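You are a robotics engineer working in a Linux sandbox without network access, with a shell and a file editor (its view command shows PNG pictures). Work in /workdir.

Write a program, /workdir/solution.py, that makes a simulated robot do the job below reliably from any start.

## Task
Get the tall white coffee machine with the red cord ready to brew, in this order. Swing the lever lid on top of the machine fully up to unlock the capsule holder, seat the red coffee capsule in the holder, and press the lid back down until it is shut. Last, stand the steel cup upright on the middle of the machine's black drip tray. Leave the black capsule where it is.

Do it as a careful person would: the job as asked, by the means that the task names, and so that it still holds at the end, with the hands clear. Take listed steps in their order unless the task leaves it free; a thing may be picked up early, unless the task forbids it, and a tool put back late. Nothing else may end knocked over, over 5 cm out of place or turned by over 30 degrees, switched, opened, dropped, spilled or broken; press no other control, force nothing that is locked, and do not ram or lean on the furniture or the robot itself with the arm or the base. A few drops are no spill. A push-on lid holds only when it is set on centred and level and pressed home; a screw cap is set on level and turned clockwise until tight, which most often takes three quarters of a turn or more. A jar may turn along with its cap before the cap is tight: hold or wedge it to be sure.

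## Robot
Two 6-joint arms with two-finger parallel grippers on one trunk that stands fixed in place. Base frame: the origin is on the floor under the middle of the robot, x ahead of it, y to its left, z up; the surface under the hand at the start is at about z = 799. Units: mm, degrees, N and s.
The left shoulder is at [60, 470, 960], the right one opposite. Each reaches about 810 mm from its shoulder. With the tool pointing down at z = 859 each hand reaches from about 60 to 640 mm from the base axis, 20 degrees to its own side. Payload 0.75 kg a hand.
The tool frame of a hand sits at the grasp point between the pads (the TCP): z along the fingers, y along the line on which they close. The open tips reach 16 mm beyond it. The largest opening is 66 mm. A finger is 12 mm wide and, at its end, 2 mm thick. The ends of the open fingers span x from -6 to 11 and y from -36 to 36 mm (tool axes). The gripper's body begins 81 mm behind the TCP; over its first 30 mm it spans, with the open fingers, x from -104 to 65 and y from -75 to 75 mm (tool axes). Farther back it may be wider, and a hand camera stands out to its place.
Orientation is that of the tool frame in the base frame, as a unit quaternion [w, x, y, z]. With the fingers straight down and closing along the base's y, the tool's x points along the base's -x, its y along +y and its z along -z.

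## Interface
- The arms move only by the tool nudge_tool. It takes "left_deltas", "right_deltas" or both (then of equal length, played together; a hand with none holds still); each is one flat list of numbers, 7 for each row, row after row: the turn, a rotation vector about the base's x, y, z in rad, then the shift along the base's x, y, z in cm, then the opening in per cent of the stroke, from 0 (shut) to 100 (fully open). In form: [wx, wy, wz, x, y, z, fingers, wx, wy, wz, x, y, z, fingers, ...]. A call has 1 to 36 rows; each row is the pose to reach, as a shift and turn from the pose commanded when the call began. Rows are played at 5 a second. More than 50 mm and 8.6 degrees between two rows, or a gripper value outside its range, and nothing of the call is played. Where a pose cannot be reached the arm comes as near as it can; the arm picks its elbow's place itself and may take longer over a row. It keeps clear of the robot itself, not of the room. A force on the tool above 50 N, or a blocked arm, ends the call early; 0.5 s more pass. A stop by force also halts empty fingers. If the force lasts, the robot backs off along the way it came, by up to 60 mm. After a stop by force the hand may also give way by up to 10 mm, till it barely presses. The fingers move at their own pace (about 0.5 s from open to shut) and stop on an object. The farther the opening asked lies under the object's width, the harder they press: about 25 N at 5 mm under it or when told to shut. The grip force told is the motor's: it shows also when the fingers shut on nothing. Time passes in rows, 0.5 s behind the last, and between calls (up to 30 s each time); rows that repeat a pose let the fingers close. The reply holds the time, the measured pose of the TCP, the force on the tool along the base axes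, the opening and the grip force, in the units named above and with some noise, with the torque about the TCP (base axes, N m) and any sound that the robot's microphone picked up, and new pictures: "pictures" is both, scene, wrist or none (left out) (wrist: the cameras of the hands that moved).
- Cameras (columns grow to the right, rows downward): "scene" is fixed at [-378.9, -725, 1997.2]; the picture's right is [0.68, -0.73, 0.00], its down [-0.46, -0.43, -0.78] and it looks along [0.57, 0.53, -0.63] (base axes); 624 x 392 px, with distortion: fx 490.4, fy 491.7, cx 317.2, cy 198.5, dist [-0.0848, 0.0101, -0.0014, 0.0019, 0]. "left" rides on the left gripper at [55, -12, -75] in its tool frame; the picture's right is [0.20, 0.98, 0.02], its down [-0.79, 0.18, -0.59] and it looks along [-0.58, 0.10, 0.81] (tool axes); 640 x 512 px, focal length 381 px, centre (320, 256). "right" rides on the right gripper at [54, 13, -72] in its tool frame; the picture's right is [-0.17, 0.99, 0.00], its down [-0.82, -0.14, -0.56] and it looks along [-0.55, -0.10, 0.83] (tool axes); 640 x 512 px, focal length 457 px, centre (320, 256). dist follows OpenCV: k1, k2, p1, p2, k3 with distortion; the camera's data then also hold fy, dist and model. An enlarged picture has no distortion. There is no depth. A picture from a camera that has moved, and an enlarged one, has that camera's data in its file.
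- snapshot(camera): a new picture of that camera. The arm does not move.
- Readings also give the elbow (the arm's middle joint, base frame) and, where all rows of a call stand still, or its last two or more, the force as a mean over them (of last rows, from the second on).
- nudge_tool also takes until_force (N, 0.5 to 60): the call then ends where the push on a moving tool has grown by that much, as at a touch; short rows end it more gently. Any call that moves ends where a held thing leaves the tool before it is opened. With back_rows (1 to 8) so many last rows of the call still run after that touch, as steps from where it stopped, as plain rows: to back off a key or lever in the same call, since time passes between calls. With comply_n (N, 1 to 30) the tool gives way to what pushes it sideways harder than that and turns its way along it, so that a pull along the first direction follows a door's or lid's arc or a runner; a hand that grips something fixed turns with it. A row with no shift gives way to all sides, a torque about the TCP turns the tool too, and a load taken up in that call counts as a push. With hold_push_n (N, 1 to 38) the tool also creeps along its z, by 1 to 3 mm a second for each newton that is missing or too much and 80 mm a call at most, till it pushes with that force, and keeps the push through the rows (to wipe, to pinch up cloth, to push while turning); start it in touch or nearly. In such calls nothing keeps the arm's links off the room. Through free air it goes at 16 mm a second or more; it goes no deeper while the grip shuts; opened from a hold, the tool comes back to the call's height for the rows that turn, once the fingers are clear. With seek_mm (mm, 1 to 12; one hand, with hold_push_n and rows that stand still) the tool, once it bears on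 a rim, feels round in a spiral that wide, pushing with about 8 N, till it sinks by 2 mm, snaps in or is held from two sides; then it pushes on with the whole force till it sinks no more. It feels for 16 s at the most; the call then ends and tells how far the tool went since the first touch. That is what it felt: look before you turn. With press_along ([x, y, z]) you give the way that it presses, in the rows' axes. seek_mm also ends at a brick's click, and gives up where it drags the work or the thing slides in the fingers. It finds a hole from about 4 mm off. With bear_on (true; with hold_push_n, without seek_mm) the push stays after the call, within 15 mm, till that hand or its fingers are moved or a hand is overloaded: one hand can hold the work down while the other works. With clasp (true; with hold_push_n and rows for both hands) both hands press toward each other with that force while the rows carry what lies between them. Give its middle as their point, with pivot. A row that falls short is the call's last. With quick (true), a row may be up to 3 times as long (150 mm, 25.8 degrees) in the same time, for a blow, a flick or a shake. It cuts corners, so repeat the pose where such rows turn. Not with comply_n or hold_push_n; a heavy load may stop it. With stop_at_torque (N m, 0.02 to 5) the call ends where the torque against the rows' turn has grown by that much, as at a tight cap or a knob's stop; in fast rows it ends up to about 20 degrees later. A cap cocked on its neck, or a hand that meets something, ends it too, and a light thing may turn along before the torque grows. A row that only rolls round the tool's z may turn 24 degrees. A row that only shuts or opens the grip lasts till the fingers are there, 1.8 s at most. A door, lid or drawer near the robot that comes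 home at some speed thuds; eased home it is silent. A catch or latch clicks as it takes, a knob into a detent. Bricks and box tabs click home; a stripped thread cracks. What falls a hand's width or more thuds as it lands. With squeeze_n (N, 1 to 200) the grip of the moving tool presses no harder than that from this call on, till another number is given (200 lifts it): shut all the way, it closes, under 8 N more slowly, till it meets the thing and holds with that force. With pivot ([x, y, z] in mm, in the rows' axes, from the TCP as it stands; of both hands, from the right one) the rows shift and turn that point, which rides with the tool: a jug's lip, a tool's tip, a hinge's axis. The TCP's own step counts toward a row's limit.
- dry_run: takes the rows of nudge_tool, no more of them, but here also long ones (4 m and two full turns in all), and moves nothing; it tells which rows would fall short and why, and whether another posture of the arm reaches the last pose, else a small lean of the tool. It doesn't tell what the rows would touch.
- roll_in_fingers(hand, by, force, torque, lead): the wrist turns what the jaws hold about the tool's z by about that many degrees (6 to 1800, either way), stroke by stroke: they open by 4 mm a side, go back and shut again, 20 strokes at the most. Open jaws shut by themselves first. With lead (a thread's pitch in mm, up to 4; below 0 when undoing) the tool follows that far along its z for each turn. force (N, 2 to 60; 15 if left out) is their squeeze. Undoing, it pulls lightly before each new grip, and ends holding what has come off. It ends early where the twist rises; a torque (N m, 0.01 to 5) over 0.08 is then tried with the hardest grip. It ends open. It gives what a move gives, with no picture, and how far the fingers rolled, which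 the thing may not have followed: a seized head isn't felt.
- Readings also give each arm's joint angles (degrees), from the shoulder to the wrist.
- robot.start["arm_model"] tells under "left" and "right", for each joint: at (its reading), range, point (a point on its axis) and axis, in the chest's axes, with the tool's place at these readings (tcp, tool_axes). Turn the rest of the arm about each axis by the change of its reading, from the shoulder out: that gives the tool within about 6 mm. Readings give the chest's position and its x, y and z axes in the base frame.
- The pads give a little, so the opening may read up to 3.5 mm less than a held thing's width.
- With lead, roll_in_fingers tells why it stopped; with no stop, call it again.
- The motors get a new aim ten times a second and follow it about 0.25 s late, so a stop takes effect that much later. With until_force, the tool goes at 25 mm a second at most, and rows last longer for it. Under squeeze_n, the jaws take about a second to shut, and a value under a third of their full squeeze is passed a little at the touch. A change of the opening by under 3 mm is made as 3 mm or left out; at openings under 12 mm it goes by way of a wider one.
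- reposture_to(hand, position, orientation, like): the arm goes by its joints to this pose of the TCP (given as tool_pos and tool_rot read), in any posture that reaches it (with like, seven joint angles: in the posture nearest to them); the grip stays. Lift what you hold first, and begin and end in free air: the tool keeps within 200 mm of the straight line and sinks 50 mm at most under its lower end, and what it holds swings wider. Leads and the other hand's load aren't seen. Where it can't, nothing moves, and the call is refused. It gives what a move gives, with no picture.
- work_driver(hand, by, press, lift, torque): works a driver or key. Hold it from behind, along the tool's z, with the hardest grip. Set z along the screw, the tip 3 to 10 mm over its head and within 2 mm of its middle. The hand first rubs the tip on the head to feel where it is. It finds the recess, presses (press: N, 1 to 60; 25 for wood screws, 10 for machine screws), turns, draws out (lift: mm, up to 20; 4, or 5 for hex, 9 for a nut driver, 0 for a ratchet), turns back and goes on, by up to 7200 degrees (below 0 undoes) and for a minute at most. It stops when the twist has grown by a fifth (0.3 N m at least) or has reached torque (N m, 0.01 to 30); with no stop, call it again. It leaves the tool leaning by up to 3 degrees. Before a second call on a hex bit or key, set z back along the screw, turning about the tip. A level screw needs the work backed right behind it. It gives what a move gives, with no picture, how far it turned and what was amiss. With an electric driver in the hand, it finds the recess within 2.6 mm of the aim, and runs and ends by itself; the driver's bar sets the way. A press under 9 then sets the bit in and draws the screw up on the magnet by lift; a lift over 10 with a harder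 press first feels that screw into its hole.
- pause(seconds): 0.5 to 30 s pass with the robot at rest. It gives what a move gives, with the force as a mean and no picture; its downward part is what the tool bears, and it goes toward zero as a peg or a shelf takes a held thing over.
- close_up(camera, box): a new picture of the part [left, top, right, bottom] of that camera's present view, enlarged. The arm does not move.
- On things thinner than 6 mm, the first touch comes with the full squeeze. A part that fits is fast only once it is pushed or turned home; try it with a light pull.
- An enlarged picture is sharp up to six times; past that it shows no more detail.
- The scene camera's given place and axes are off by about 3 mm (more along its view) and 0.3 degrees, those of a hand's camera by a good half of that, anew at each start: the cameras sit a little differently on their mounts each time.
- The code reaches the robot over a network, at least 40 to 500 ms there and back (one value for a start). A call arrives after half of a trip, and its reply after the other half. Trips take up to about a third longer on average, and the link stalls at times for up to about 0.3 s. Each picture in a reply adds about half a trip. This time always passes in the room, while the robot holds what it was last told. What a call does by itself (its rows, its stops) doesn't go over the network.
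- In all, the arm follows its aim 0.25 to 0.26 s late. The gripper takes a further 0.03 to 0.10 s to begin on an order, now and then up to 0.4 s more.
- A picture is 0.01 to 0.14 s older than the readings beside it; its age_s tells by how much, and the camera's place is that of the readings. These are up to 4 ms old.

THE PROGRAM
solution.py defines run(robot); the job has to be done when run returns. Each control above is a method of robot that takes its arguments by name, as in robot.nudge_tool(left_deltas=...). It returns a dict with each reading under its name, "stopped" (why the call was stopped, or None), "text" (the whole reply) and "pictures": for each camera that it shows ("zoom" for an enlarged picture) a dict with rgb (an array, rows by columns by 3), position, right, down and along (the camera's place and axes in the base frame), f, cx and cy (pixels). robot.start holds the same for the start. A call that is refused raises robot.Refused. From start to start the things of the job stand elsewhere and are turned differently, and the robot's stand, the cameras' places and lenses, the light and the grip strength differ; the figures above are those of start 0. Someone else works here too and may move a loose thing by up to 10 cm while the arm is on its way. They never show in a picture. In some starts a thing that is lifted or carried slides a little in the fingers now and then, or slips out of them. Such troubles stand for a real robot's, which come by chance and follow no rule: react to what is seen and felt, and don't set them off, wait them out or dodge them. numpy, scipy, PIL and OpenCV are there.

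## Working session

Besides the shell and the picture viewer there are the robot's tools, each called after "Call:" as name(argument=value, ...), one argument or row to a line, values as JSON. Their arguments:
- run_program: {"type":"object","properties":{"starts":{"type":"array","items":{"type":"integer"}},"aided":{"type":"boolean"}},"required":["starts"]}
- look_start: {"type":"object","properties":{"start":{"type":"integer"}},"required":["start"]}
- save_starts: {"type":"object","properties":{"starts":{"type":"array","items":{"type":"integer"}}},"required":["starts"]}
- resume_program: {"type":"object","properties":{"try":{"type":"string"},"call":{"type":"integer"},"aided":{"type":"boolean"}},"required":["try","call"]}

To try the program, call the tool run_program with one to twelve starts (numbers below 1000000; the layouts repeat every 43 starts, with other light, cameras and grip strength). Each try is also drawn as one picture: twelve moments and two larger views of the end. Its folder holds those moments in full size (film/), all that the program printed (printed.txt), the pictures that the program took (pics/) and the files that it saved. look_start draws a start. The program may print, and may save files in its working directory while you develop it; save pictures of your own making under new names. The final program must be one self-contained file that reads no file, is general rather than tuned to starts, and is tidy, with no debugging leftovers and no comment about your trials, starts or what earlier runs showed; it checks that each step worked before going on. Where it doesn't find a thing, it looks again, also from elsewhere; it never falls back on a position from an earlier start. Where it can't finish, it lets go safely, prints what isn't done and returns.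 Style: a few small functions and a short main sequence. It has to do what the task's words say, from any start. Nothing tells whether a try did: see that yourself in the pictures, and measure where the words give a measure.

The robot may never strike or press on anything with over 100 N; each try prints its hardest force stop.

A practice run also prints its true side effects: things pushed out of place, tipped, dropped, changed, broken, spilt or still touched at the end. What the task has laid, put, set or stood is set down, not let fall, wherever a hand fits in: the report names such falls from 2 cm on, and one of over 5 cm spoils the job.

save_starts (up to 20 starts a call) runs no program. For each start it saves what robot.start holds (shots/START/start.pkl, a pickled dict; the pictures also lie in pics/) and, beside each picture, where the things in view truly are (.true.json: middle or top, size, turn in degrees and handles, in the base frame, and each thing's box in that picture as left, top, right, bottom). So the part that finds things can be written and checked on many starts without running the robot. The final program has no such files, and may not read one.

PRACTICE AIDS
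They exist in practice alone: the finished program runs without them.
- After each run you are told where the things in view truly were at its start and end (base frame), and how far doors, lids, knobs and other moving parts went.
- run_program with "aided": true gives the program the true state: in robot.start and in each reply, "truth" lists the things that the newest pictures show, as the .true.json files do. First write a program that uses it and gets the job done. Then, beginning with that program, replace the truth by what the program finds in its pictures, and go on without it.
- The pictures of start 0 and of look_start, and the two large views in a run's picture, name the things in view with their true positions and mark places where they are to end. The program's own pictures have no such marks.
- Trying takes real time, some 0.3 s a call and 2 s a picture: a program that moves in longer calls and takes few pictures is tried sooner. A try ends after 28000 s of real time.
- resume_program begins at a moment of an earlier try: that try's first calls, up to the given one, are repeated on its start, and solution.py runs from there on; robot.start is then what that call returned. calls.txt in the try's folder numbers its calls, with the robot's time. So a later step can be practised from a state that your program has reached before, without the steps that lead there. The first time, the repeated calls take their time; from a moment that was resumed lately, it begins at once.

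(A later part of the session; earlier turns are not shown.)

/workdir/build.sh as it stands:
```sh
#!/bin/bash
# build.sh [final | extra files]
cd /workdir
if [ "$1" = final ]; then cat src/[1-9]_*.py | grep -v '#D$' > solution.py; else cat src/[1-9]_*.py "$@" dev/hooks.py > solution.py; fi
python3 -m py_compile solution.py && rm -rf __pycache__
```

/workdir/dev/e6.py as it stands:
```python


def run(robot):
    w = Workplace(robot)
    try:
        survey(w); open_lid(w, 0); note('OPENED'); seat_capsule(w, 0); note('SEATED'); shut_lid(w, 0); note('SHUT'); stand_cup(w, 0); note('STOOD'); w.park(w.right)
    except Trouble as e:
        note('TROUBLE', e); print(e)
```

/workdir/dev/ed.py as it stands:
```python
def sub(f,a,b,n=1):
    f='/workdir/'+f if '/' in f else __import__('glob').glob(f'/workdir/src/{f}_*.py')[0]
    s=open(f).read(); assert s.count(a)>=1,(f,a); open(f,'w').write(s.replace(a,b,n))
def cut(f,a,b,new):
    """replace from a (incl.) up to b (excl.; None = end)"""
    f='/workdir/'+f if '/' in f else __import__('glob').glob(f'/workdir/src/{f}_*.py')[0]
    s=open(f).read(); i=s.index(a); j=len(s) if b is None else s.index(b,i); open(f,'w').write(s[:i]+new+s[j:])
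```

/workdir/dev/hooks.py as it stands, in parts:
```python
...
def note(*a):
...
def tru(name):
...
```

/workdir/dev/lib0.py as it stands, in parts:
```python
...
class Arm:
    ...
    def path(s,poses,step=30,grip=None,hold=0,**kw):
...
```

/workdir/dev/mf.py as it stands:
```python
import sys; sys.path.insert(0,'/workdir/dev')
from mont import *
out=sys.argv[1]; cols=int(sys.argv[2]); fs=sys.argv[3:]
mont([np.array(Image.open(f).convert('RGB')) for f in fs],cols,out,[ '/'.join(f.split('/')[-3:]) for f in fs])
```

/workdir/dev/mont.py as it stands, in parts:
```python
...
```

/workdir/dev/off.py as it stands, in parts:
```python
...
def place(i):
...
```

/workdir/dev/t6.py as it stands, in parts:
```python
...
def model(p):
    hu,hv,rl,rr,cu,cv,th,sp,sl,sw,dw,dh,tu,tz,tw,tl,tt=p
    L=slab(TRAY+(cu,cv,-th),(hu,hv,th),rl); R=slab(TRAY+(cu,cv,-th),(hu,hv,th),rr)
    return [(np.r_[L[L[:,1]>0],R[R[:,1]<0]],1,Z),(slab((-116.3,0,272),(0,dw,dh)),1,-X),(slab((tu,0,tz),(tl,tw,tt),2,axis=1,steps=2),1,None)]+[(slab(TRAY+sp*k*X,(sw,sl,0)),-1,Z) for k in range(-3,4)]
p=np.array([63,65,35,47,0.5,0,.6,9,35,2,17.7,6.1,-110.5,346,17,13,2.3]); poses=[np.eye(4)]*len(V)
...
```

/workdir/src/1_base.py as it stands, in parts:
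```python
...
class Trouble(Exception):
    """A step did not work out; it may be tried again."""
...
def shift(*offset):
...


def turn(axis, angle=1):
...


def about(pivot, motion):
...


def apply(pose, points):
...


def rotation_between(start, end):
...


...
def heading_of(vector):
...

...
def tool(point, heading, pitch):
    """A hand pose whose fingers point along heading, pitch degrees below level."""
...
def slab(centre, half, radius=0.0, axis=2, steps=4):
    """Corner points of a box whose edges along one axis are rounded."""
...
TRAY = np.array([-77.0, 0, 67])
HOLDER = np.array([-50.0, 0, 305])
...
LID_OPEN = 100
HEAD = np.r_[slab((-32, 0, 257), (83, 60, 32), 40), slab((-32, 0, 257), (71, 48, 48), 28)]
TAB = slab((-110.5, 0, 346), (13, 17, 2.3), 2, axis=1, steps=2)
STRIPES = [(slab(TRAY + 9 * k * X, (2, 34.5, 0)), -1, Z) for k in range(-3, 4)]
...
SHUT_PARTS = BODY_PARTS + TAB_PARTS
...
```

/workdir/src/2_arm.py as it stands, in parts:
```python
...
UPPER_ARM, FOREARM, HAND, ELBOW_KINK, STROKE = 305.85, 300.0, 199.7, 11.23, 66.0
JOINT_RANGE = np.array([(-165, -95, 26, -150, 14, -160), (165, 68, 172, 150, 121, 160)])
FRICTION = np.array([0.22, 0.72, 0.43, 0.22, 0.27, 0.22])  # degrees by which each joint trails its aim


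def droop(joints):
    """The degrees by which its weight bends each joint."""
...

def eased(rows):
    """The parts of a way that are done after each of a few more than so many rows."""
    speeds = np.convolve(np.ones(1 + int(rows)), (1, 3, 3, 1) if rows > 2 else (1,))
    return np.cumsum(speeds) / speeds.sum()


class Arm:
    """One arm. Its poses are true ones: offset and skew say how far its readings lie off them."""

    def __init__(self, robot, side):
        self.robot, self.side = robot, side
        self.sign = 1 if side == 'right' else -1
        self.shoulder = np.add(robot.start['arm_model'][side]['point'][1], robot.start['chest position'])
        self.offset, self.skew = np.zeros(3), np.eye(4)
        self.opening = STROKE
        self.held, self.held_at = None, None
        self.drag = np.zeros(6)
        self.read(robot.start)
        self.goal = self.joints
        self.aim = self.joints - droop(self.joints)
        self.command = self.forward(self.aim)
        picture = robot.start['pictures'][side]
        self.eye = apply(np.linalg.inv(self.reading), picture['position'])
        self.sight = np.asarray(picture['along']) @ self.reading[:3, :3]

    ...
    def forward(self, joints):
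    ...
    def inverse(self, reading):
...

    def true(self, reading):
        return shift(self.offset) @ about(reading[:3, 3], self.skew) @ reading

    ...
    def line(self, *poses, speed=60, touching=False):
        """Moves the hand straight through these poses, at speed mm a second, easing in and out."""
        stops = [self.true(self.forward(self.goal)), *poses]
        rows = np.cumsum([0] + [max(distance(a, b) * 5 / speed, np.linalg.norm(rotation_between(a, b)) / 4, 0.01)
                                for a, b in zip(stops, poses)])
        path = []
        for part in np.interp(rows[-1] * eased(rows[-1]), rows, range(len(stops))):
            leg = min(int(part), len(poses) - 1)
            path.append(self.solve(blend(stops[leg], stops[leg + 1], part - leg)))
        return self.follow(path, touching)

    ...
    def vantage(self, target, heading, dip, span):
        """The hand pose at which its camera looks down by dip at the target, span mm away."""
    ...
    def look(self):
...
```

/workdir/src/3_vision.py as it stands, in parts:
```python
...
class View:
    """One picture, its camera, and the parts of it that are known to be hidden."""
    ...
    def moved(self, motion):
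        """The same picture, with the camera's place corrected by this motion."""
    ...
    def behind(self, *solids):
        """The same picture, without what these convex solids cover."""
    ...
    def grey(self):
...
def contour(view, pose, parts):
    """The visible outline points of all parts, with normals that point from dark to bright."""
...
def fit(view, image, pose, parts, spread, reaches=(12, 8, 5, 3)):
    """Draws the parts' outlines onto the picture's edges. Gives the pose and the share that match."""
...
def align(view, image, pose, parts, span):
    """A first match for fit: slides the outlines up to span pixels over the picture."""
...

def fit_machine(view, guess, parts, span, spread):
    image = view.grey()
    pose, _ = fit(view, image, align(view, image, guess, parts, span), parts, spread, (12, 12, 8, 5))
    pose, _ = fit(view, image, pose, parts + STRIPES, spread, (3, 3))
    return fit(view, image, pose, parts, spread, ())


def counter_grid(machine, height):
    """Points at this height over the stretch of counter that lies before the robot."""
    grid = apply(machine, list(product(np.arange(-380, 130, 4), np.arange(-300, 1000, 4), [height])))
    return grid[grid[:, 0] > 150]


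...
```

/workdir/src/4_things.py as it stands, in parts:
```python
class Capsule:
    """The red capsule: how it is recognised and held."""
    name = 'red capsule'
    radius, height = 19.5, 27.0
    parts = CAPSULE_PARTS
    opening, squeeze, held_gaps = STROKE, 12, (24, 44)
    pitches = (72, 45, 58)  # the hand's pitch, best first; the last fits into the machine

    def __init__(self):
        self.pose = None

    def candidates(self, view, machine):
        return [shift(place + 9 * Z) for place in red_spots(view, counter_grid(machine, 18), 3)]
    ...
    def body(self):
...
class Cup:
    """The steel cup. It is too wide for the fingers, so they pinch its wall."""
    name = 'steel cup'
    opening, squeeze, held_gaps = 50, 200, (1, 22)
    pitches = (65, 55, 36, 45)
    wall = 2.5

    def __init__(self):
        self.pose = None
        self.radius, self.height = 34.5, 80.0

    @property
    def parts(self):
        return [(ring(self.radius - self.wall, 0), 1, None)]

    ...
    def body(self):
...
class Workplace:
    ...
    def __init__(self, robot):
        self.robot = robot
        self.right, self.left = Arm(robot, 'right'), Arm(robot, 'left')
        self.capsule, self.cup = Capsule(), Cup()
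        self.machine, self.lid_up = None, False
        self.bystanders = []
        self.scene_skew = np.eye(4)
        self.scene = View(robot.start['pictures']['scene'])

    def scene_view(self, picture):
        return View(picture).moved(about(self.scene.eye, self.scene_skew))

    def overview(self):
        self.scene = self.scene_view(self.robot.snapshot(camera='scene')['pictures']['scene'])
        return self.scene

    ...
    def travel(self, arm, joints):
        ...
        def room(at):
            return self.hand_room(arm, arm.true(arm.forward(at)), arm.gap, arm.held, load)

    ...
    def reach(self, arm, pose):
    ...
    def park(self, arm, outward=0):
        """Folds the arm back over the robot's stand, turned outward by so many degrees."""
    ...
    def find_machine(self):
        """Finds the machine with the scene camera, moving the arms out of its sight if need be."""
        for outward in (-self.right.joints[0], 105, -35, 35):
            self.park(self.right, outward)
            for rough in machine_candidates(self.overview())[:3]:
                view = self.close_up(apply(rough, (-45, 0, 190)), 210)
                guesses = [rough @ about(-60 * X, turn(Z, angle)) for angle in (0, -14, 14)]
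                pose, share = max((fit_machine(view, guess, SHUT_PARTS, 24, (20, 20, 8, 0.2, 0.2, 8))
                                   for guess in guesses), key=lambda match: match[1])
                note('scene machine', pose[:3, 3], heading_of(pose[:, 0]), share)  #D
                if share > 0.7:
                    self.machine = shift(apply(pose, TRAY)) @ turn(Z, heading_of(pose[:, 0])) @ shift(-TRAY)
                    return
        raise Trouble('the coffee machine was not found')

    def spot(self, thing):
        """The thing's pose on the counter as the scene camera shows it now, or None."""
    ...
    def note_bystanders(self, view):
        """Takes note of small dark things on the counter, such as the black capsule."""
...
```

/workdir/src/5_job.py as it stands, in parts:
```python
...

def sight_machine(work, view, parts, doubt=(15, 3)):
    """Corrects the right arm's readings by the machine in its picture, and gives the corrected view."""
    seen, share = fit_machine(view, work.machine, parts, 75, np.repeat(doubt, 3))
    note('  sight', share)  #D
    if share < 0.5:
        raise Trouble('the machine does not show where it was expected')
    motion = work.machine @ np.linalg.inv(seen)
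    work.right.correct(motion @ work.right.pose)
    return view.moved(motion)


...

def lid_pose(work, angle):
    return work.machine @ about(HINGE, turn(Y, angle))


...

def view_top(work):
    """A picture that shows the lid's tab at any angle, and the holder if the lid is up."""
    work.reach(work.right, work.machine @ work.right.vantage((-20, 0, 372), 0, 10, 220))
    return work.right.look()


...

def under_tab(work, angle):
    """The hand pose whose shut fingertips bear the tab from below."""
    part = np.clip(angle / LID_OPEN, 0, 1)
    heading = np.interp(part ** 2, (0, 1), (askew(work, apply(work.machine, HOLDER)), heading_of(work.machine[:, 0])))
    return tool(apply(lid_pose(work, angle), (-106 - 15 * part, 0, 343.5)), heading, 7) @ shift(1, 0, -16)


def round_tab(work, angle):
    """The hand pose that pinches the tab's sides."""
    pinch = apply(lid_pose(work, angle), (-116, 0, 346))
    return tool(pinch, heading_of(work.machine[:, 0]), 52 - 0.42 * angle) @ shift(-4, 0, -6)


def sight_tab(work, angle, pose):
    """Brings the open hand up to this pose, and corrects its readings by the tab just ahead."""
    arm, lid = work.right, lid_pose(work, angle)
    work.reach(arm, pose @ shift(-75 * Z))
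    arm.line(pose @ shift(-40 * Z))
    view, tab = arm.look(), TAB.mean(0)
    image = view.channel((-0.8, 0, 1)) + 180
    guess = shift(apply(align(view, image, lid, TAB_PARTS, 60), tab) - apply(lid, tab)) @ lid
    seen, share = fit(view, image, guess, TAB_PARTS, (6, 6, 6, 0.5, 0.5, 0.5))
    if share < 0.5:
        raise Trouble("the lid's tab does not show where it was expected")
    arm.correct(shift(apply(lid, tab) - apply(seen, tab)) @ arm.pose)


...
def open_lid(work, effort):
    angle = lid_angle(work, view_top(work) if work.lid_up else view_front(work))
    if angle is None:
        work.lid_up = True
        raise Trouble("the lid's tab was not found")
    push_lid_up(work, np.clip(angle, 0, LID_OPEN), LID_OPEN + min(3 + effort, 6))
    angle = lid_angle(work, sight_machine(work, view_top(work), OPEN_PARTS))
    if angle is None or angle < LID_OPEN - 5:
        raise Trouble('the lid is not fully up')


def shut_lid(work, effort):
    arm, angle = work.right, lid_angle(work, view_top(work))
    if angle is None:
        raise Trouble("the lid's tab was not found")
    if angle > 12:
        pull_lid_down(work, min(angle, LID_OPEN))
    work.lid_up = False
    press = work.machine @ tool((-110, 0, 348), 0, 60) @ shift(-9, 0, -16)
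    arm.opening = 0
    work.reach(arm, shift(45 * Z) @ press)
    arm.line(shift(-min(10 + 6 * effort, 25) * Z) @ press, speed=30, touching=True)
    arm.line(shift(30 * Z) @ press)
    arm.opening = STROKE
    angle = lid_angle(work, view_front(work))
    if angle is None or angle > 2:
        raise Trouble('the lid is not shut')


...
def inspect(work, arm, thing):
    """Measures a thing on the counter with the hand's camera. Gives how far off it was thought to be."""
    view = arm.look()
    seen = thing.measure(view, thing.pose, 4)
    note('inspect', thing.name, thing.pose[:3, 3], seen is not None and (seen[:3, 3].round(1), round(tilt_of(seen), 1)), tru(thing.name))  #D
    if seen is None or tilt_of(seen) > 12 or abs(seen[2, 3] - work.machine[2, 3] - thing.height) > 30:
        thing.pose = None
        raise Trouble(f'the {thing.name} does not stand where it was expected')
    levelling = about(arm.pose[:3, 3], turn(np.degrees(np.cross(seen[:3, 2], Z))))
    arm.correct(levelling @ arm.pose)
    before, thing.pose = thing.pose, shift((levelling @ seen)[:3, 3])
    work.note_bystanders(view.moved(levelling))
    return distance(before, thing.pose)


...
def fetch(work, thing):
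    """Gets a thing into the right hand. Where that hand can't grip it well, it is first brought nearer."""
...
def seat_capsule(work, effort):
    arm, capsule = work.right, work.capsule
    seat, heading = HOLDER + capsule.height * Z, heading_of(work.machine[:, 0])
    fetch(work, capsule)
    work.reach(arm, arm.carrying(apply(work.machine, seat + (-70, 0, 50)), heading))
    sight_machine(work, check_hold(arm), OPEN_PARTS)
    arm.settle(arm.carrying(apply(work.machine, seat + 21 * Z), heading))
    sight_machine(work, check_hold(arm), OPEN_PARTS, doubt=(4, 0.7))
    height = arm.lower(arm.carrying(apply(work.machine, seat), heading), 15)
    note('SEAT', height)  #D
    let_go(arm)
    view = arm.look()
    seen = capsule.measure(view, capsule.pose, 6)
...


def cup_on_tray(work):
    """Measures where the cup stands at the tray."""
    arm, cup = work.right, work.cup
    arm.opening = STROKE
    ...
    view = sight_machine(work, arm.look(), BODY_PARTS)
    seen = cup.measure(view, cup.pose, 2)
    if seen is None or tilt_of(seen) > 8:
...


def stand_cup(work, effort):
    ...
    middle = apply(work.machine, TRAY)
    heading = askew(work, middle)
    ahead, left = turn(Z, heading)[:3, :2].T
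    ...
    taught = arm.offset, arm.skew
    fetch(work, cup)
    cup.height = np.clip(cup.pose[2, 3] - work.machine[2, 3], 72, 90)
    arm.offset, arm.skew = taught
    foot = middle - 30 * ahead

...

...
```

```bash
cd /workdir && python3 - <<'EOF'
import sys; sys.path.insert(0,'dev')
from ed import *
cut('1','TAB = slab','              (slab((-116.3','''TAB = np.r_[slab((-110.3, 0, 346.5), (13, 17, 2.8), 2, axis=1, steps=2), slab((-90, 0, 343.7), (0, 17, 0))]
SKIRT = slab((-50, 0, 315), (38, 40, 9))
STRIPES = [(slab(TRAY + 8.88 * k * X, (2, 35.6, 0)), -1, Z) for k in range(-3, 4)]
BODY_PARTS = [(np.r_[slab((-76, -0.8, 65.4), (63, 65.2, 1.6), 48), slab((-76, 33, 65.4), (63, 31.4, 1.6), 31)], 1, Z),
''')
sub('2','''"""One arm. Its poses are true ones: offset and skew say how far its readings lie off them."""''',
'''"""One arm. Its readings lie off the truth by an error in each joint and in its base's place.

    That error is learned from what the hand's camera sees, and all poses here allow for it.
    """''')
sub('2','''        self.offset, self.skew = np.zeros(3), np.eye(4)
''','''        self.error, self.variance = np.zeros(9), np.diag(ERROR_AT_FIRST ** 2)
''')
sub('2','''trails its aim
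''','''trails its aim
ERROR_AT_FIRST = np.array([2, 1, 1, 2.5, 2, 2, 15, 15, 10])
ERROR_DRIFT = np.array([0.05, 0.05, 0.1, 0.2, 0.3, 0.2, 2, 2, 2])
''')
cut('2','    def true(','    def ease','''    def at(self, joints, change=0):
        """Where the hand truly is at these joint readings."""
        error = self.error + change
        return shift(error[6:]) @ self.forward(joints + error[:6])

    @property
    def pose(self):
        return self.at(self.joints)

    def correct(self, motion, point, doubt):
        """Learns that what the camera saw round a point truly lies off by this motion (a Kalman filter).

        Doubt is how uncertain its three shifts and three turns are. Gives the motion that was adopted.
        """
        def effect(of):
            return np.r_[apply(of, point) - point, rotation_between(np.eye(4), of)]

        undo = np.linalg.inv(self.pose)
        slopes = np.transpose([100 * effect(self.at(self.joints, step / 100) @ undo) for step in np.eye(9)])
        variance = self.variance + np.diag(ERROR_DRIFT ** 2)
        gain = variance @ slopes.T @ np.linalg.inv(slopes @ variance @ slopes.T + np.diag(np.square(doubt)))
        self.error, self.variance = self.error + gain @ effect(motion), variance - gain @ slopes @ variance
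        note('  correct', self.side[0], effect(motion), '->', self.error)  #D
        return self.pose @ undo

    def solve(self, pose):
        return self.inverse(shift(-self.error[6:]) @ pose) - self.error[:6]

''')
sub('2','[self.true(self.forward(self.goal)), *poses]','[self.at(self.goal), *poses]')
sub('4','arm.true(arm.forward(at))','arm.at(at)')
sub('4','''        self.scene_skew = np.eye(4)
''','')
cut('4','    def scene_view','    def overview','')
sub('4','self.scene_view(','View(',9)
cut('3','def fit_machine','def counter_grid','''def fit_machine(view, guesses, parts, span, spread):
    """The machine's pose that matches the picture best, and the share of its outlines that match."""
    image, matches = view.grey(), []
    for guess in guesses:
        pose, _ = fit(view, image, align(view, image, guess, parts, span), parts, spread, (12, 12, 8, 5))
        pose, _ = fit(view, image, pose, parts + STRIPES, spread, (3, 3))
        matches.append(fit(view, image, pose, parts, spread, ()))
        if matches[-1][1] > 0.88:
            break
    return max(matches, key=lambda match: match[1])


''')
cut('4','                pose, share = max((fit_machine','                note(','''                pose, share = fit_machine(view, guesses, BODY_PARTS, 24, (20, 20, 8, 0.2, 0.2, 8))
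''')
sub('4','guesses, BODY_PARTS, 24','guesses, parts, 24')
sub('4','''        for outward in (-self.right''','''        parts = BODY_PARTS if self.lid_up else SHUT_PARTS
        for outward in (-self.right''')
cut('5','def sight_machine','def lid_pose','''def sight_machine(work, view, parts, spread=(12, 3)):
    """Corrects the right arm's readings by the machine in its picture, and gives the corrected view."""
    guesses = [about(view.eye, turn(view.axes[2], roll)) @ work.machine for roll in (0, -7, 7)]
    seen, share = fit_machine(view, guesses, parts, 75, np.repeat(spread, 3))
    note('  sight', share)  #D
    if share < 0.65:
        raise Trouble('the machine does not show where it was expected')
    points, _ = contour(view, seen, parts)
    doubt = np.repeat((0.5, 50 / np.linalg.norm(points.std(0))), 3)
    return view.moved(work.right.correct(work.machine @ np.linalg.inv(seen), points.mean(0), doubt))


def view_from(work, target, heading, dip, span):
    """A picture of this point of the machine, taken with the open right hand."""
    arm = work.right
    arm.opening = STROKE
    work.reach(arm, work.machine @ arm.vantage(target, heading, dip, span))
    return arm.look()


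def view_front(work):
    return sight_machine(work, view_from(work, (-105, 0, 215), 0, 45, 300), BODY_PARTS)


def view_top(work):
    """A picture that shows the lid's tab at any angle, and the holder if the lid is up."""
    return view_from(work, (-20, 0, 372), 0, 10, 220)


def askew(work, point):
    """A heading for a nearly level hand at this point of the machine that keeps the wrist bent."""
    bearing = work.right.bearing(apply(work.machine, point)) - heading_of(work.machine[:, 0])
    return bearing - np.copysign(23, bearing)


def survey(work):
    """Finds the machine and the loose things, and learns the right arm's error from two postures."""
    work.park(work.left)
    work.find_machine()
    note(tru('capsule coffee machine'))  #D
    for thing in (work.capsule, work.cup):
        if thing.pose is None:
            thing.pose = work.spot(thing)
    work.note_bystanders(work.scene)
    view_front(work)
    sight_machine(work, view_from(work, (-95, 0, 160), askew(work, TRAY), 12, 260), BODY_PARTS)


''')
cut('5','''def view_top(work):
    """A picture that shows the lid's tab at any angle, and the holder if the lid is up."""
    work.reach''','def round_tab','''def under_tab(work, angle):
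    """The hand pose whose shut fingertips bear the tab from below."""
    part = np.clip(angle / LID_OPEN, 0, 1)
    heading = heading_of(work.machine[:, 0]) + (1 - part ** 2) * askew(work, HOLDER)
    return tool(apply(lid_pose(work, angle), (-106 - 16 * part, 0, 343.5)), heading, 7) @ shift(1, 0, -16)


''')
sub('5','''    view, tab = arm.look(), TAB.mean(0)
''','''    view, tab = arm.look(), TAB.mean(0)
    if apply(np.linalg.inv(lid), view.eye)[2] < tab[2]:
        view = view.behind(apply(lid, SKIRT))
''')
sub('5','''    arm.correct(shift(apply(lid, tab) - apply(seen, tab)) @ arm.pose)''','''    arm.correct(lid @ np.linalg.inv(seen), apply(seen, tab), (1.5, 1.5, 1, 99, 99, 99))''')
sub('5','''    levelling = about(arm.pose[:3, 3], turn(np.degrees(np.cross(seen[:3, 2], Z))))
    arm.correct(levelling @ arm.pose)
''','''    level = shift(seen[:2, 3], work.machine[2, 3] + thing.height) @ turn(np.degrees(np.cross(seen[:3, 2], Z)))
    levelling = arm.correct(level @ shift(-seen[:3, 3]), seen[:3, 3], (999, 999, thing.height_doubt, 1.5, 1.5, 99))
''')
sub('4','''    radius, height = 19.5, 27.0
''','''    radius, height, height_doubt = 19.5, 27.0, 2
''')
sub('4','''    wall = 2.5
''','''    wall, height_doubt = 2.0, 20
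''')
cut('5','''    arm.opening = STROKE
    work.reach(arm, work.machine @ arm.vantage((-95''','    seen = cup.measure','''    view = sight_machine(work, view_from(work, (-95, 0, 165), 0, 36, 250).behind(apply(cup.pose, cup.body())), BODY_PARTS)
''')
sub('5','''    """Measures where the cup stands at the tray."""
    arm, cup = work.right, work.cup''','''    """Measures where the cup stands at the tray."""
    cup = work.cup''')
cut('5','''    heading = askew(work, middle)''','    fetch(work, cup)','''    heading = heading_of(work.machine[:, 0]) + askew(work, TRAY)
    ahead, left = turn(Z, heading)[:3, :2].T
''')
sub('5','''    arm.offset, arm.skew = taught
    foot''','    foot')
sub('5','''        arm.offset, arm.skew = taught
''','')
sub('5','doubt=(4, 0.7)','spread=(4, 0.7)',9)
sub('5','''    arm.opening = STROKE
    angle = lid''','    angle = lid')
EOF
./build.sh dev/e6.py
cat > lg <<'EOF'
#!/bin/bash
# lg START [from-regex] [-m]: newest log of a start
d=$(ls -d /workdir/runs/*_start$1 | tail -1); echo == $d
if [ "$3" = -m ]; then sed -n "/${2:-.}/,\$p" $d/log.txt; else sed -n "/${2:-.}/,\$p" $d/log.txt | grep -v -e ' mv ' -e travel -e fingers\ [0-9] ; fi
EOF
chmod +x lg
```

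```text
(no output)
```

Call:
run_program(
  starts=[3,10],
  aided=true,
)

```text
start 3: the program ran to its end; ended at 173 s after 101 calls; force stops 0; side effects: none; picture: runs/015_start3/film.png
truly, at the start (base frame, mm): capsule lid middle [627.0, -384.0, 1143.0], turned to -0.0 degrees (shut 0.0, open 100.0); coffee capsule middle [497.0, 152.0, 813.0], turned 71.0 degrees; capsule holder top [623.0, -385.0, 1104.0], turned -88.0 degrees; steel cup middle [576.0, 285.0, 839.0], turned -118.0 degrees; coffee machine drip tray top [596.0, -386.0, 866.0], turned -88.0 degrees; long coffee key middle [556.0, -405.0, 1042.0], slid to -0.0 (shut 0.0, open 2.0); espresso key middle [555.0, -369.0, 1042.0], slid to -0.0 (shut 0.0, open 2.0); capsule coffee machine middle [673.0, -383.0, 961.0], turned -88.0 degrees
truly, at the end (base frame, mm): capsule lid middle [628.0, -383.0, 1146.0], turned to 2.6 degrees (shut 0.0, open 100.0); coffee capsule middle [627.0, -379.0, 1118.0], turned 10.0 degrees; capsule holder top [623.0, -383.0, 1104.0], turned -88.0 degrees; steel cup middle [576.0, 285.0, 839.0], turned -118.0 degrees; coffee machine drip tray top [596.0, -384.0, 866.0], turned -88.0 degrees; espresso key middle [555.0, -367.0, 1042.0], slid to -0.0 (shut 0.0, open 2.0); long coffee key middle [556.0, -403.0, 1042.0], slid to -0.0 (shut 0.0, open 2.0); capsule coffee machine middle [673.0, -382.0, 961.0], turned -88.0 degrees; long spoon middle [476.0, 736.0, 801.0], turned 174.0 degrees; coffee machine tank middle [773.0, -379.0, 939.0], turned -88.0 degrees
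truly, parts that move: capsule lid turns from 0 (shut) to 100 (open) degrees: -0 at the start, -0 to 100 on the way, 2.6 at the end; long coffee key slides from 0 (shut) to 2 (open) mm: -0 at the start, -0 to -0 on the way, -0 at the end; espresso key slides from 0 (shut) to 2 (open) mm: -0 at the start, -0 to -0 on the way, -0 at the end; humidifier mist dial turns from 0 (shut) to 120 (open) degrees: 0 at the start, 0 to 0 on the way, 0 at the end; long counter near door turns from 0 (shut) to 100 (open) degrees: 0 at the start, 0 to 0 on the way, 0 at the end; long counter far door turns from 0 (shut) to 100 (open) degrees: 0 at the start, 0 to 0 on the way, 0 at the end
the lid is not shut

start 10: the program ran to its end; ended at 128 s after 80 calls; force stops 0; side effects: none; picture: runs/015_start10/film.png
truly, at the start (base frame, mm): capsule lid middle [381.0, -844.0, 1151.0], turned to -0.0 degrees (shut 0.0, open 100.0); coffee capsule middle [647.0, -431.0, 820.0], turned 148.0 degrees; capsule holder top [377.0, -842.0, 1112.0], turned -126.0 degrees; steel cup middle [719.0, -208.0, 848.0], turned -154.0 degrees; coffee machine drip tray top [355.0, -826.0, 874.0], turned -126.0 degrees; long coffee key middle [311.0, -817.0, 1050.0], slid to -0.0 (shut 0.0, open 2.0); espresso key middle [332.0, -788.0, 1050.0], slid to -0.0 (shut 0.0, open 2.0); capsule coffee machine middle [418.0, -871.0, 969.0], turned -126.0 degrees
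truly, at the end (base frame, mm): capsule lid middle [381.0, -844.0, 1154.0], turned to 2.6 degrees (shut 0.0, open 100.0); capsule holder top [377.0, -842.0, 1112.0], turned -126.0 degrees; steel cup middle [719.0, -208.0, 848.0], turned -154.0 degrees; coffee machine drip tray top [355.0, -826.0, 874.0], turned -126.0 degrees; espresso key middle [333.0, -788.0, 1050.0], slid to -0.0 (shut 0.0, open 2.0); long coffee key middle [311.0, -817.0, 1050.0], slid to -0.0 (shut 0.0, open 2.0); capsule coffee machine middle [417.0, -871.0, 969.0], turned -126.0 degrees; coffee machine tank middle [498.0, -929.0, 947.0], turned -126.0 degrees
truly, parts that move: capsule lid turns from 0 (shut) to 100 (open) degrees: -0 at the start, -0 to 100 on the way, 2.6 at the end; long coffee key slides from 0 (shut) to 2 (open) mm: -0 at the start, -0 to -0 on the way, -0 at the end; espresso key slides from 0 (shut) to 2 (open) mm: -0 at the start, -0 to -0 on the way, -0 at the end; humidifier mist dial turns from 0 (shut) to 120 (open) degrees: 0 at the start, 0 to 0 on the way, 0 at the end; long counter near door turns from 0 (shut) to 100 (open) degrees: 0 at the start, 0 to 0 on the way, 0 at the end
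the lid is not shut
```

```bash
cd /workdir && ./lg 3 bystanders; ./lg 10 bystanders
```

```text
== /workdir/runs/015_start3
8 bystanders [-16 416]
11   sight 0.99
11   correct r [13 -10.1 7.7 -2.6 -1.2 -1.4] -> [0.2 0 -0.1 -2.9 -0.2 0.6 4.3 11.5 2.5]
14   sight 0.99
14   correct r [-7 7.3 -2.2 0.8 0.1 0.2] -> [0.5 0.7 0.2 -3.1 -1.5 1.4 -3.6 11.2 7 ]
17   sight 1.0
17   correct r [1.4 -2.6 -0.4 -0.3 0.4 0.3] -> [0.7 1 0.2 -3.2 -1.6 1.4 -2.6 8.4 8.2]
17 lid angle 0.5 0.33907953 centre=[627, -384, 1143] now=-0 at=17
21   correct r [2.5 -0.7 1.9 -0 0.9 0.8] -> [0.8 1 -0 -3.2 -1.3 1.6 -0.8 7.1 8.9]
28   sight 1.0
28   correct r [-0.8 -0.3 -2.4 -0.2 -0.1 0.1] -> [0.9 1 -0 -3.3 -1.1 1.6 -0.7 6.9 7.3]
28 lid angle 102.0 0.1735645 centre=[719, -380, 1202] now=99.9 at=28
28 OPENED
28 FETCH -12.7 -12.7 12.0
29 PICK left red capsule 12.0 0.0 72.0
32 inspect red capsule [498.5 156.5 823.6] (array([497.4, 147.8, 827.4]), np.float64(0.3)) centre=[650, 43, 813] tilt=0 at=32
32   correct l [0 0 -3.8 0.3 0.1 0 ] -> [0 0.1 0.1 0.1 0.1 0 0 -0 -1.7]
32 bystanders [-0 400]
35 inspect red capsule [496.6 149 823.7] (array([495.6, 149.7, 823.7]), np.float64(0.7)) centre=[650, 43, 813] tilt=0 at=35
35   correct l [0 0 -0.1 -0.1 -0.6 0 ] -> [0 0.1 0.1 0.2 -0.1 0.1 -0 -0 -2.3]
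35 bystanders [-32 432] [16 408]
41 hold 37.0 [7.1 1.5 3.4] (array([7.6, -0.3, 3.1]), array([-0.3, -1 , 0.1])) centre=[650, 43, 813] tilt=0 at=41
41 handover 13.9 [474.5 16.1 823.6] -47.2
44 hold 37.0 [7.6 -0.3 3.1] (array([7.8, -1.2, 3.2]), array([-0.2, -0.2, 0 ])) centre=[650, 43, 813] tilt=0 at=44
51 PUT 1.2
54 PICK right red capsule 12.0 0.0 58.0
57 inspect red capsule [476.9 16.6 824.9] (array([483.7, 22.6, 818.4]), np.float64(1.9)) centre=[650, 43, 813] tilt=0 at=57
57   correct r [0 0 5.2 1.6 -1 0 ] -> [0.9 0.8 0.2 -3.2 -1.4 1.6 0.5 7 8.4]
57 bystanders [-32 432] [16 408]
60 inspect red capsule [485.1 23.2 821.9] (array([484 , 22.4, 823.4]), np.float64(1.1)) centre=[650, 43, 813] tilt=0 at=60
60   correct r [0 0 0.2 0.9 -0.6 0 ] -> [0.9 0.7 0.1 -3.2 -1.4 1.6 0.4 7 8 ]
60 bystanders [-32 432] [16 408]
66 hold 35.9 [5.9 0.3 2.5] False centre=[650, 43, 813] tilt=0 at=66
70 hold 35.9 [5.9 0.3 2.5] (array([7.4, 3.2, -6 ]), array([0.8, 0.5, -0.5])) centre=[546, -385, 1168] tilt=0 at=70
70   sight 1.0
70   correct r [-5.8 -1.6 -0.7 -0.1 -0.4 0.5] -> [0.9 0.7 0.1 -3.2 -1.1 1.5 -3.8 5.9 8.1]
74 hold 35.9 [7.4 3.2 -6 ] (array([5.5, 1.6, -1.2]), array([-2 , 7.8, 1.4])) centre=[628, -383, 1132] tilt=1 at=74
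74   sight 1.0
74   correct r [3.4 1 -4.8 -1.2 -1.3 0.6] -> [1 0.9 0 -3.2 -1.4 1.5 -2.1 5.9 3.9]
77 SEAT 11.2
81   sight 1.0
81   correct r [0.3 0.1 -0.2 -0.2 -0 0.2] -> [1 0.9 0 -3.2 -1.4 1.4 -1.9 6 3.8]
81 seated [5.2 3.9 -2.8] 1.6 centre=[627, -379, 1118] tilt=0 at=81 top=[623, -383, 1104] at=80
81 SEATED
84 lid angle 102.5 0.17539558 centre=[719, -380, 1202] now=99.9 at=84
88   correct r [-0.3 0.5 3.5 0.1 -0.1 -0 ] -> [1 0.8 -0 -3.3 -1.6 1.4 -1.9 6.1 5 ]
101   sight 1.0
101   correct r [-1.5 -1.9 0.6 -0.2 0.6 0.4] -> [1.1 0.9 -0 -3.4 -1.3 1.4 -1.2 3.9 6.9]
101 lid angle 3.0 0.3329919 centre=[628, -383, 1146] now=2.6 at=101
101 TROUBLE the lid is not shut
101 END t 172.9
== /workdir/runs/015_start10
10 bystanders [-356 104] [-8 428] [-380 684]
13   sight 1.0
13   correct r [14.4 28 -0.1 4.3 -1.2 -0.9] -> [-0.5 0.2 0.1 3.4 2.2 1.6 7.8 2.1 9.3]
16   sight 1.0
16   correct r [-6.3 -2.9 -1.4 -0.2 0.2 -1 ] -> [-1.1 0.6 0.5 3.6 1.3 1.1 6.3 5.2 11 ]
19   sight 1.0
19   correct r [-0.2 1.8 -0.5 0.4 0.3 0.1] -> [-1.3 0.7 0.5 3.6 1.5 0.9 7.3 5.9 12 ]
19 lid angle 0.5 0.34181812 centre=[381, -844, 1151] now=-0 at=19
23   correct r [4.9 -2.8 2.2 0.8 1.1 0.4] -> [-1.4 0.7 0.4 3.6 1.8 0.8 11.2 3.9 13 ]
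30   sight 1.0
30   correct r [0.2 0.4 -4.4 0 -0.3 0 ] -> [-1.5 0.8 0.3 3.7 2.1 0.7 11.9 3.6 10.1]
30 lid angle 103.0 0.18590735 centre=[456, -897, 1209] now=100 at=30
30 OPENED
30 PICK right red capsule 11.4 15.0 58.0
34 inspect red capsule [645.5 -423.5 837.8] (array([648.1, -425.5, 829.3]), np.float64(2.5)) centre=[659, -519, 820] tilt=0 at=34
34   correct r [0 0 8.5 1.2 -2.2 0 ] -> [-1.5 0.2 0.8 3.8 1.8 0.7 12.9 1 13 ]
34 bystanders [-356 104] [-380 684] [-12 416]
37 inspect red capsule [648.4 -428.3 835 ] (array([647.7, -429.1, 837.5]), np.float64(1.5)) centre=[659, -519, 820] tilt=0 at=37
37   correct r [0 0 0.2 0.9 -1.1 0 ] -> [-1.5 0.2 0.8 3.9 1.8 0.7 12.6 0.8 12.5]
37 bystanders [-356 104] [-380 684] [-12 416] [128 812]
43 hold 36.5 [7.1 -0.6 3.5] (array([6 , 1.2, -1.1]), array([-2.5, 6.7, 1.6])) centre=[659, -519, 820] tilt=0 at=43
48 hold 35.4 [6 1.2 -1.1] (array([5.6, -0.2, -1.6]), array([-3.2, 2.6, 2.5])) centre=[318, -800, 1172] tilt=10 at=48
48   sight 1.0
48   correct r [-6.4 4.5 -0.5 0.5 0.3 0.3] -> [-1.5 0.2 0.8 3.8 2.2 0.7 7.6 3.7 13.3]
53 hold 35.4 [5.6 -0.2 -1.6] False centre=[383, -843, 1143] tilt=14 at=53
53   sight 0.98
53   correct r [5.3 -2.1 -6 -1.3 -0.8 0.1] -> [-1.3 0.4 0.6 3.8 2 0.8 10.4 2.2 7.3]
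56 SEAT 12.6
60   sight 1.0
60   correct r [-0.8 0.4 0.6 0.1 -0.1 -0.4] -> [-1.3 0.4 0.5 3.8 2 0.9 9.7 2.6 7.7]
60 seated [-4.4 0.5 -0.9] 3.1 centre=[374, -839, 1125] tilt=0 at=60 top=[377, -842, 1112] at=59
60 SEATED
63 lid angle 102.5 0.18614738 centre=[456, -897, 1209] now=100 at=63
67   correct r [-0.3 0.1 2.8 0.2 -0.3 0.1] -> [-1.3 0.3 0.5 3.9 2 0.8 9.8 2.4 8.8]
80   sight 0.99
80   correct r [-2 -0.7 1.6 -0.1 0.3 0.2] -> [-1.2 0.4 0.4 3.7 2 0.8 8.5 2.3 10.9]
80 lid angle 3.5 0.33499923 centre=[381, -844, 1154] now=2.6 at=80
80 TROUBLE the lid is not shut
80 END t 127.3
```

```bash
cd /workdir && ./lg 3 '^60 byst' -m | grep -v -e correct -e sight; r=runs/015_start3; q=runs/015_start10; python3 dev/mf.py dev/m1.png 3 $r/ov_041* $r/ov_066* $r/ov_070* $r/ov_074* $q/ov_043* $(ls $q/ov_053* | head -1)  $(ls $q/ov_060* | head -1)
```

```text
== /workdir/runs/015_start3
60 bystanders [-32 432] [16 408]
61   mv r 2 [474.9 11.4 854.4] e [0.1 -0.3 -0.1] q [48 43 70 4 36 -2] F [-8 -11 3] 65.9
62   mv r 7 [485.8 25 829.2] e [0.7 1.3 0.1] q [48 49 64 4 36 -3] F [-15 -17 2] 65.9
63   fingers 0 35.9
64   mv r 6 [485.4 23 833.7] e [-1.4 -2.2 -13.1] q [48 48 63 3 38 -2] F [-2 -1 -8] 35.9
66 hold 35.9 [5.9 0.3 2.5] False centre=[650, 43, 813] tilt=0 at=66
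66  travel right [1] -2.0
67   mv r 18 [568.9 -378.5 1243.3] e [7.3 2.9 9.3] q [11 25 23 -3 100 7] F [0 2 -8] 35.9
68   mv r 12 [559.7 -382.4 1185.4] e [-1.2 -0.8 1.6] q [10 11 58 -1 80 7] F [20 4 13] 35.9
70 hold 35.9 [5.9 0.3 2.5] (array([7.4, 3.2, -6 ]), array([0.8, 0.5, -0.5])) centre=[546, -385, 1168] tilt=0 at=70
71   mv r 11 [635.3 -382.3 1150.1] e [-1.4 -0.2 1.5] q [8 29 37 0 81 5] F [-25 -2 -16] 35.9
72   mv r 1 [636.3 -382 1149.4] e [-0.4 0.1 0.8] q [8 29 36 0 82 6] F [-25 -2 -15] 35.9
74 hold 35.9 [7.4 3.2 -6 ] (array([5.5, 1.6, -1.2]), array([-2 , 7.8, 1.4])) centre=[628, -383, 1132] tilt=1 at=74
75   mv r 2 [634.7 -379.4 1139.3] e [2.6 1.2 -7 ] q [10 21 55 -4 66 8] F [24 4 10] 35.6
76   mv r 1 [632.3 -379.5 1142.9] e [0.1 1.1 -0.4] q [10 20 56 -4 65 8] F [24 5 10] 35.6
77   mv r 1 [632.3 -378.7 1142.5] e [0 0.7 -0.3] q [10 20 56 -4 65 8] F [10 3 2] 35.6
77 SEAT 11.2
78   fingers 66.0 65.6
79   mv r 10 [595.8 -380.1 1201.5] e [-0.8 -1.4 2.2] q [10 15 51 -3 74 7] F [0 -1 -8] 65.6
81 seated [5.2 3.9 -2.8] 1.6 centre=[627, -379, 1118] tilt=0 at=81 top=[623, -383, 1104] at=80
81 SEATED
81  travel right [0] -18.5
82   mv r 7 [528.5 -355.8 1192.9] e [-1 1.7 4.7] q [16 -1 75 -9 65 16] F [16 3 11] 65.6
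84 lid angle 102.5 0.17539558 centre=[719, -380, 1202] now=99.9 at=84
84  travel right [0] -2.0
85   mv r 9 [658.5 -380.8 1285.8] e [0.1 -2.6 -0.6] q [10 11 64 -17 27 18] F [-14 -3 -8] 65.6
86   mv r 6 [692.3 -375.1 1278.5] e [-0.4 1.8 -2 ] q [10 19 53 -15 30 17] F [-20 -4 -14] 65.6
89   mv r 9 [732.7 -377.1 1274 ] e [0.5 -1.1 0.5] q [9 32 33 -10 37 11] F [-26 -4 -16] 65.6
90   fingers 0 35.6
91   mv r 23 [562.2 -382.6 1161.2] e [0.9 -1.3 4 ] q [11 5 73 -4 63 10] F [8 2 6] 35.9
92   mv r 1 [562.1 -382.4 1162.5] e [-0.1 0.2 1.3] q [11 5 73 -4 63 10] F [-8 -2 -15] 35.9
93   fingers 66.0 65.6
94   mv r 8 [530.1 -381.2 1201.6] e [0.2 2 0.6] q [12 0 71 -4 70 10] F [3 -1 -6] 65.6
94  travel right [0] -6.3
95   mv r 8 [565.3 -383.5 1210.4] e [-1.7 -2.3 2.5] q [10 19 39 -1 93 6] F [-21 -3 -19] 0.0
96   mv r 13 [566.2 -382.2 1169.6] e [-0.8 -1.2 16.3] q [10 11 60 -2 77 8] F [21 3 21] 0.0
97   mv r 7 [566.5 -379.5 1192.6] e [-0.5 1.6 -0.4] q [10 17 46 -1 88 7] F [-20 -3 -17] 0.0
97  travel right [1] -1.3
98   mv r 7 [425.1 -345.6 1206 ] e [2 -0.8 0.1] q [18 8 51 1 115 16] F [15 4 10] 65.9
99   mv r 6 [421.7 -345 1155.8] e [-1 0.8 -0.2] q [18 2 70 1 102 15] F [16 5 12] 65.9
101 lid angle 3.0 0.3329919 centre=[628, -383, 1146] now=2.6 at=101
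101 TROUBLE the lid is not shut
101 END t 172.9
```

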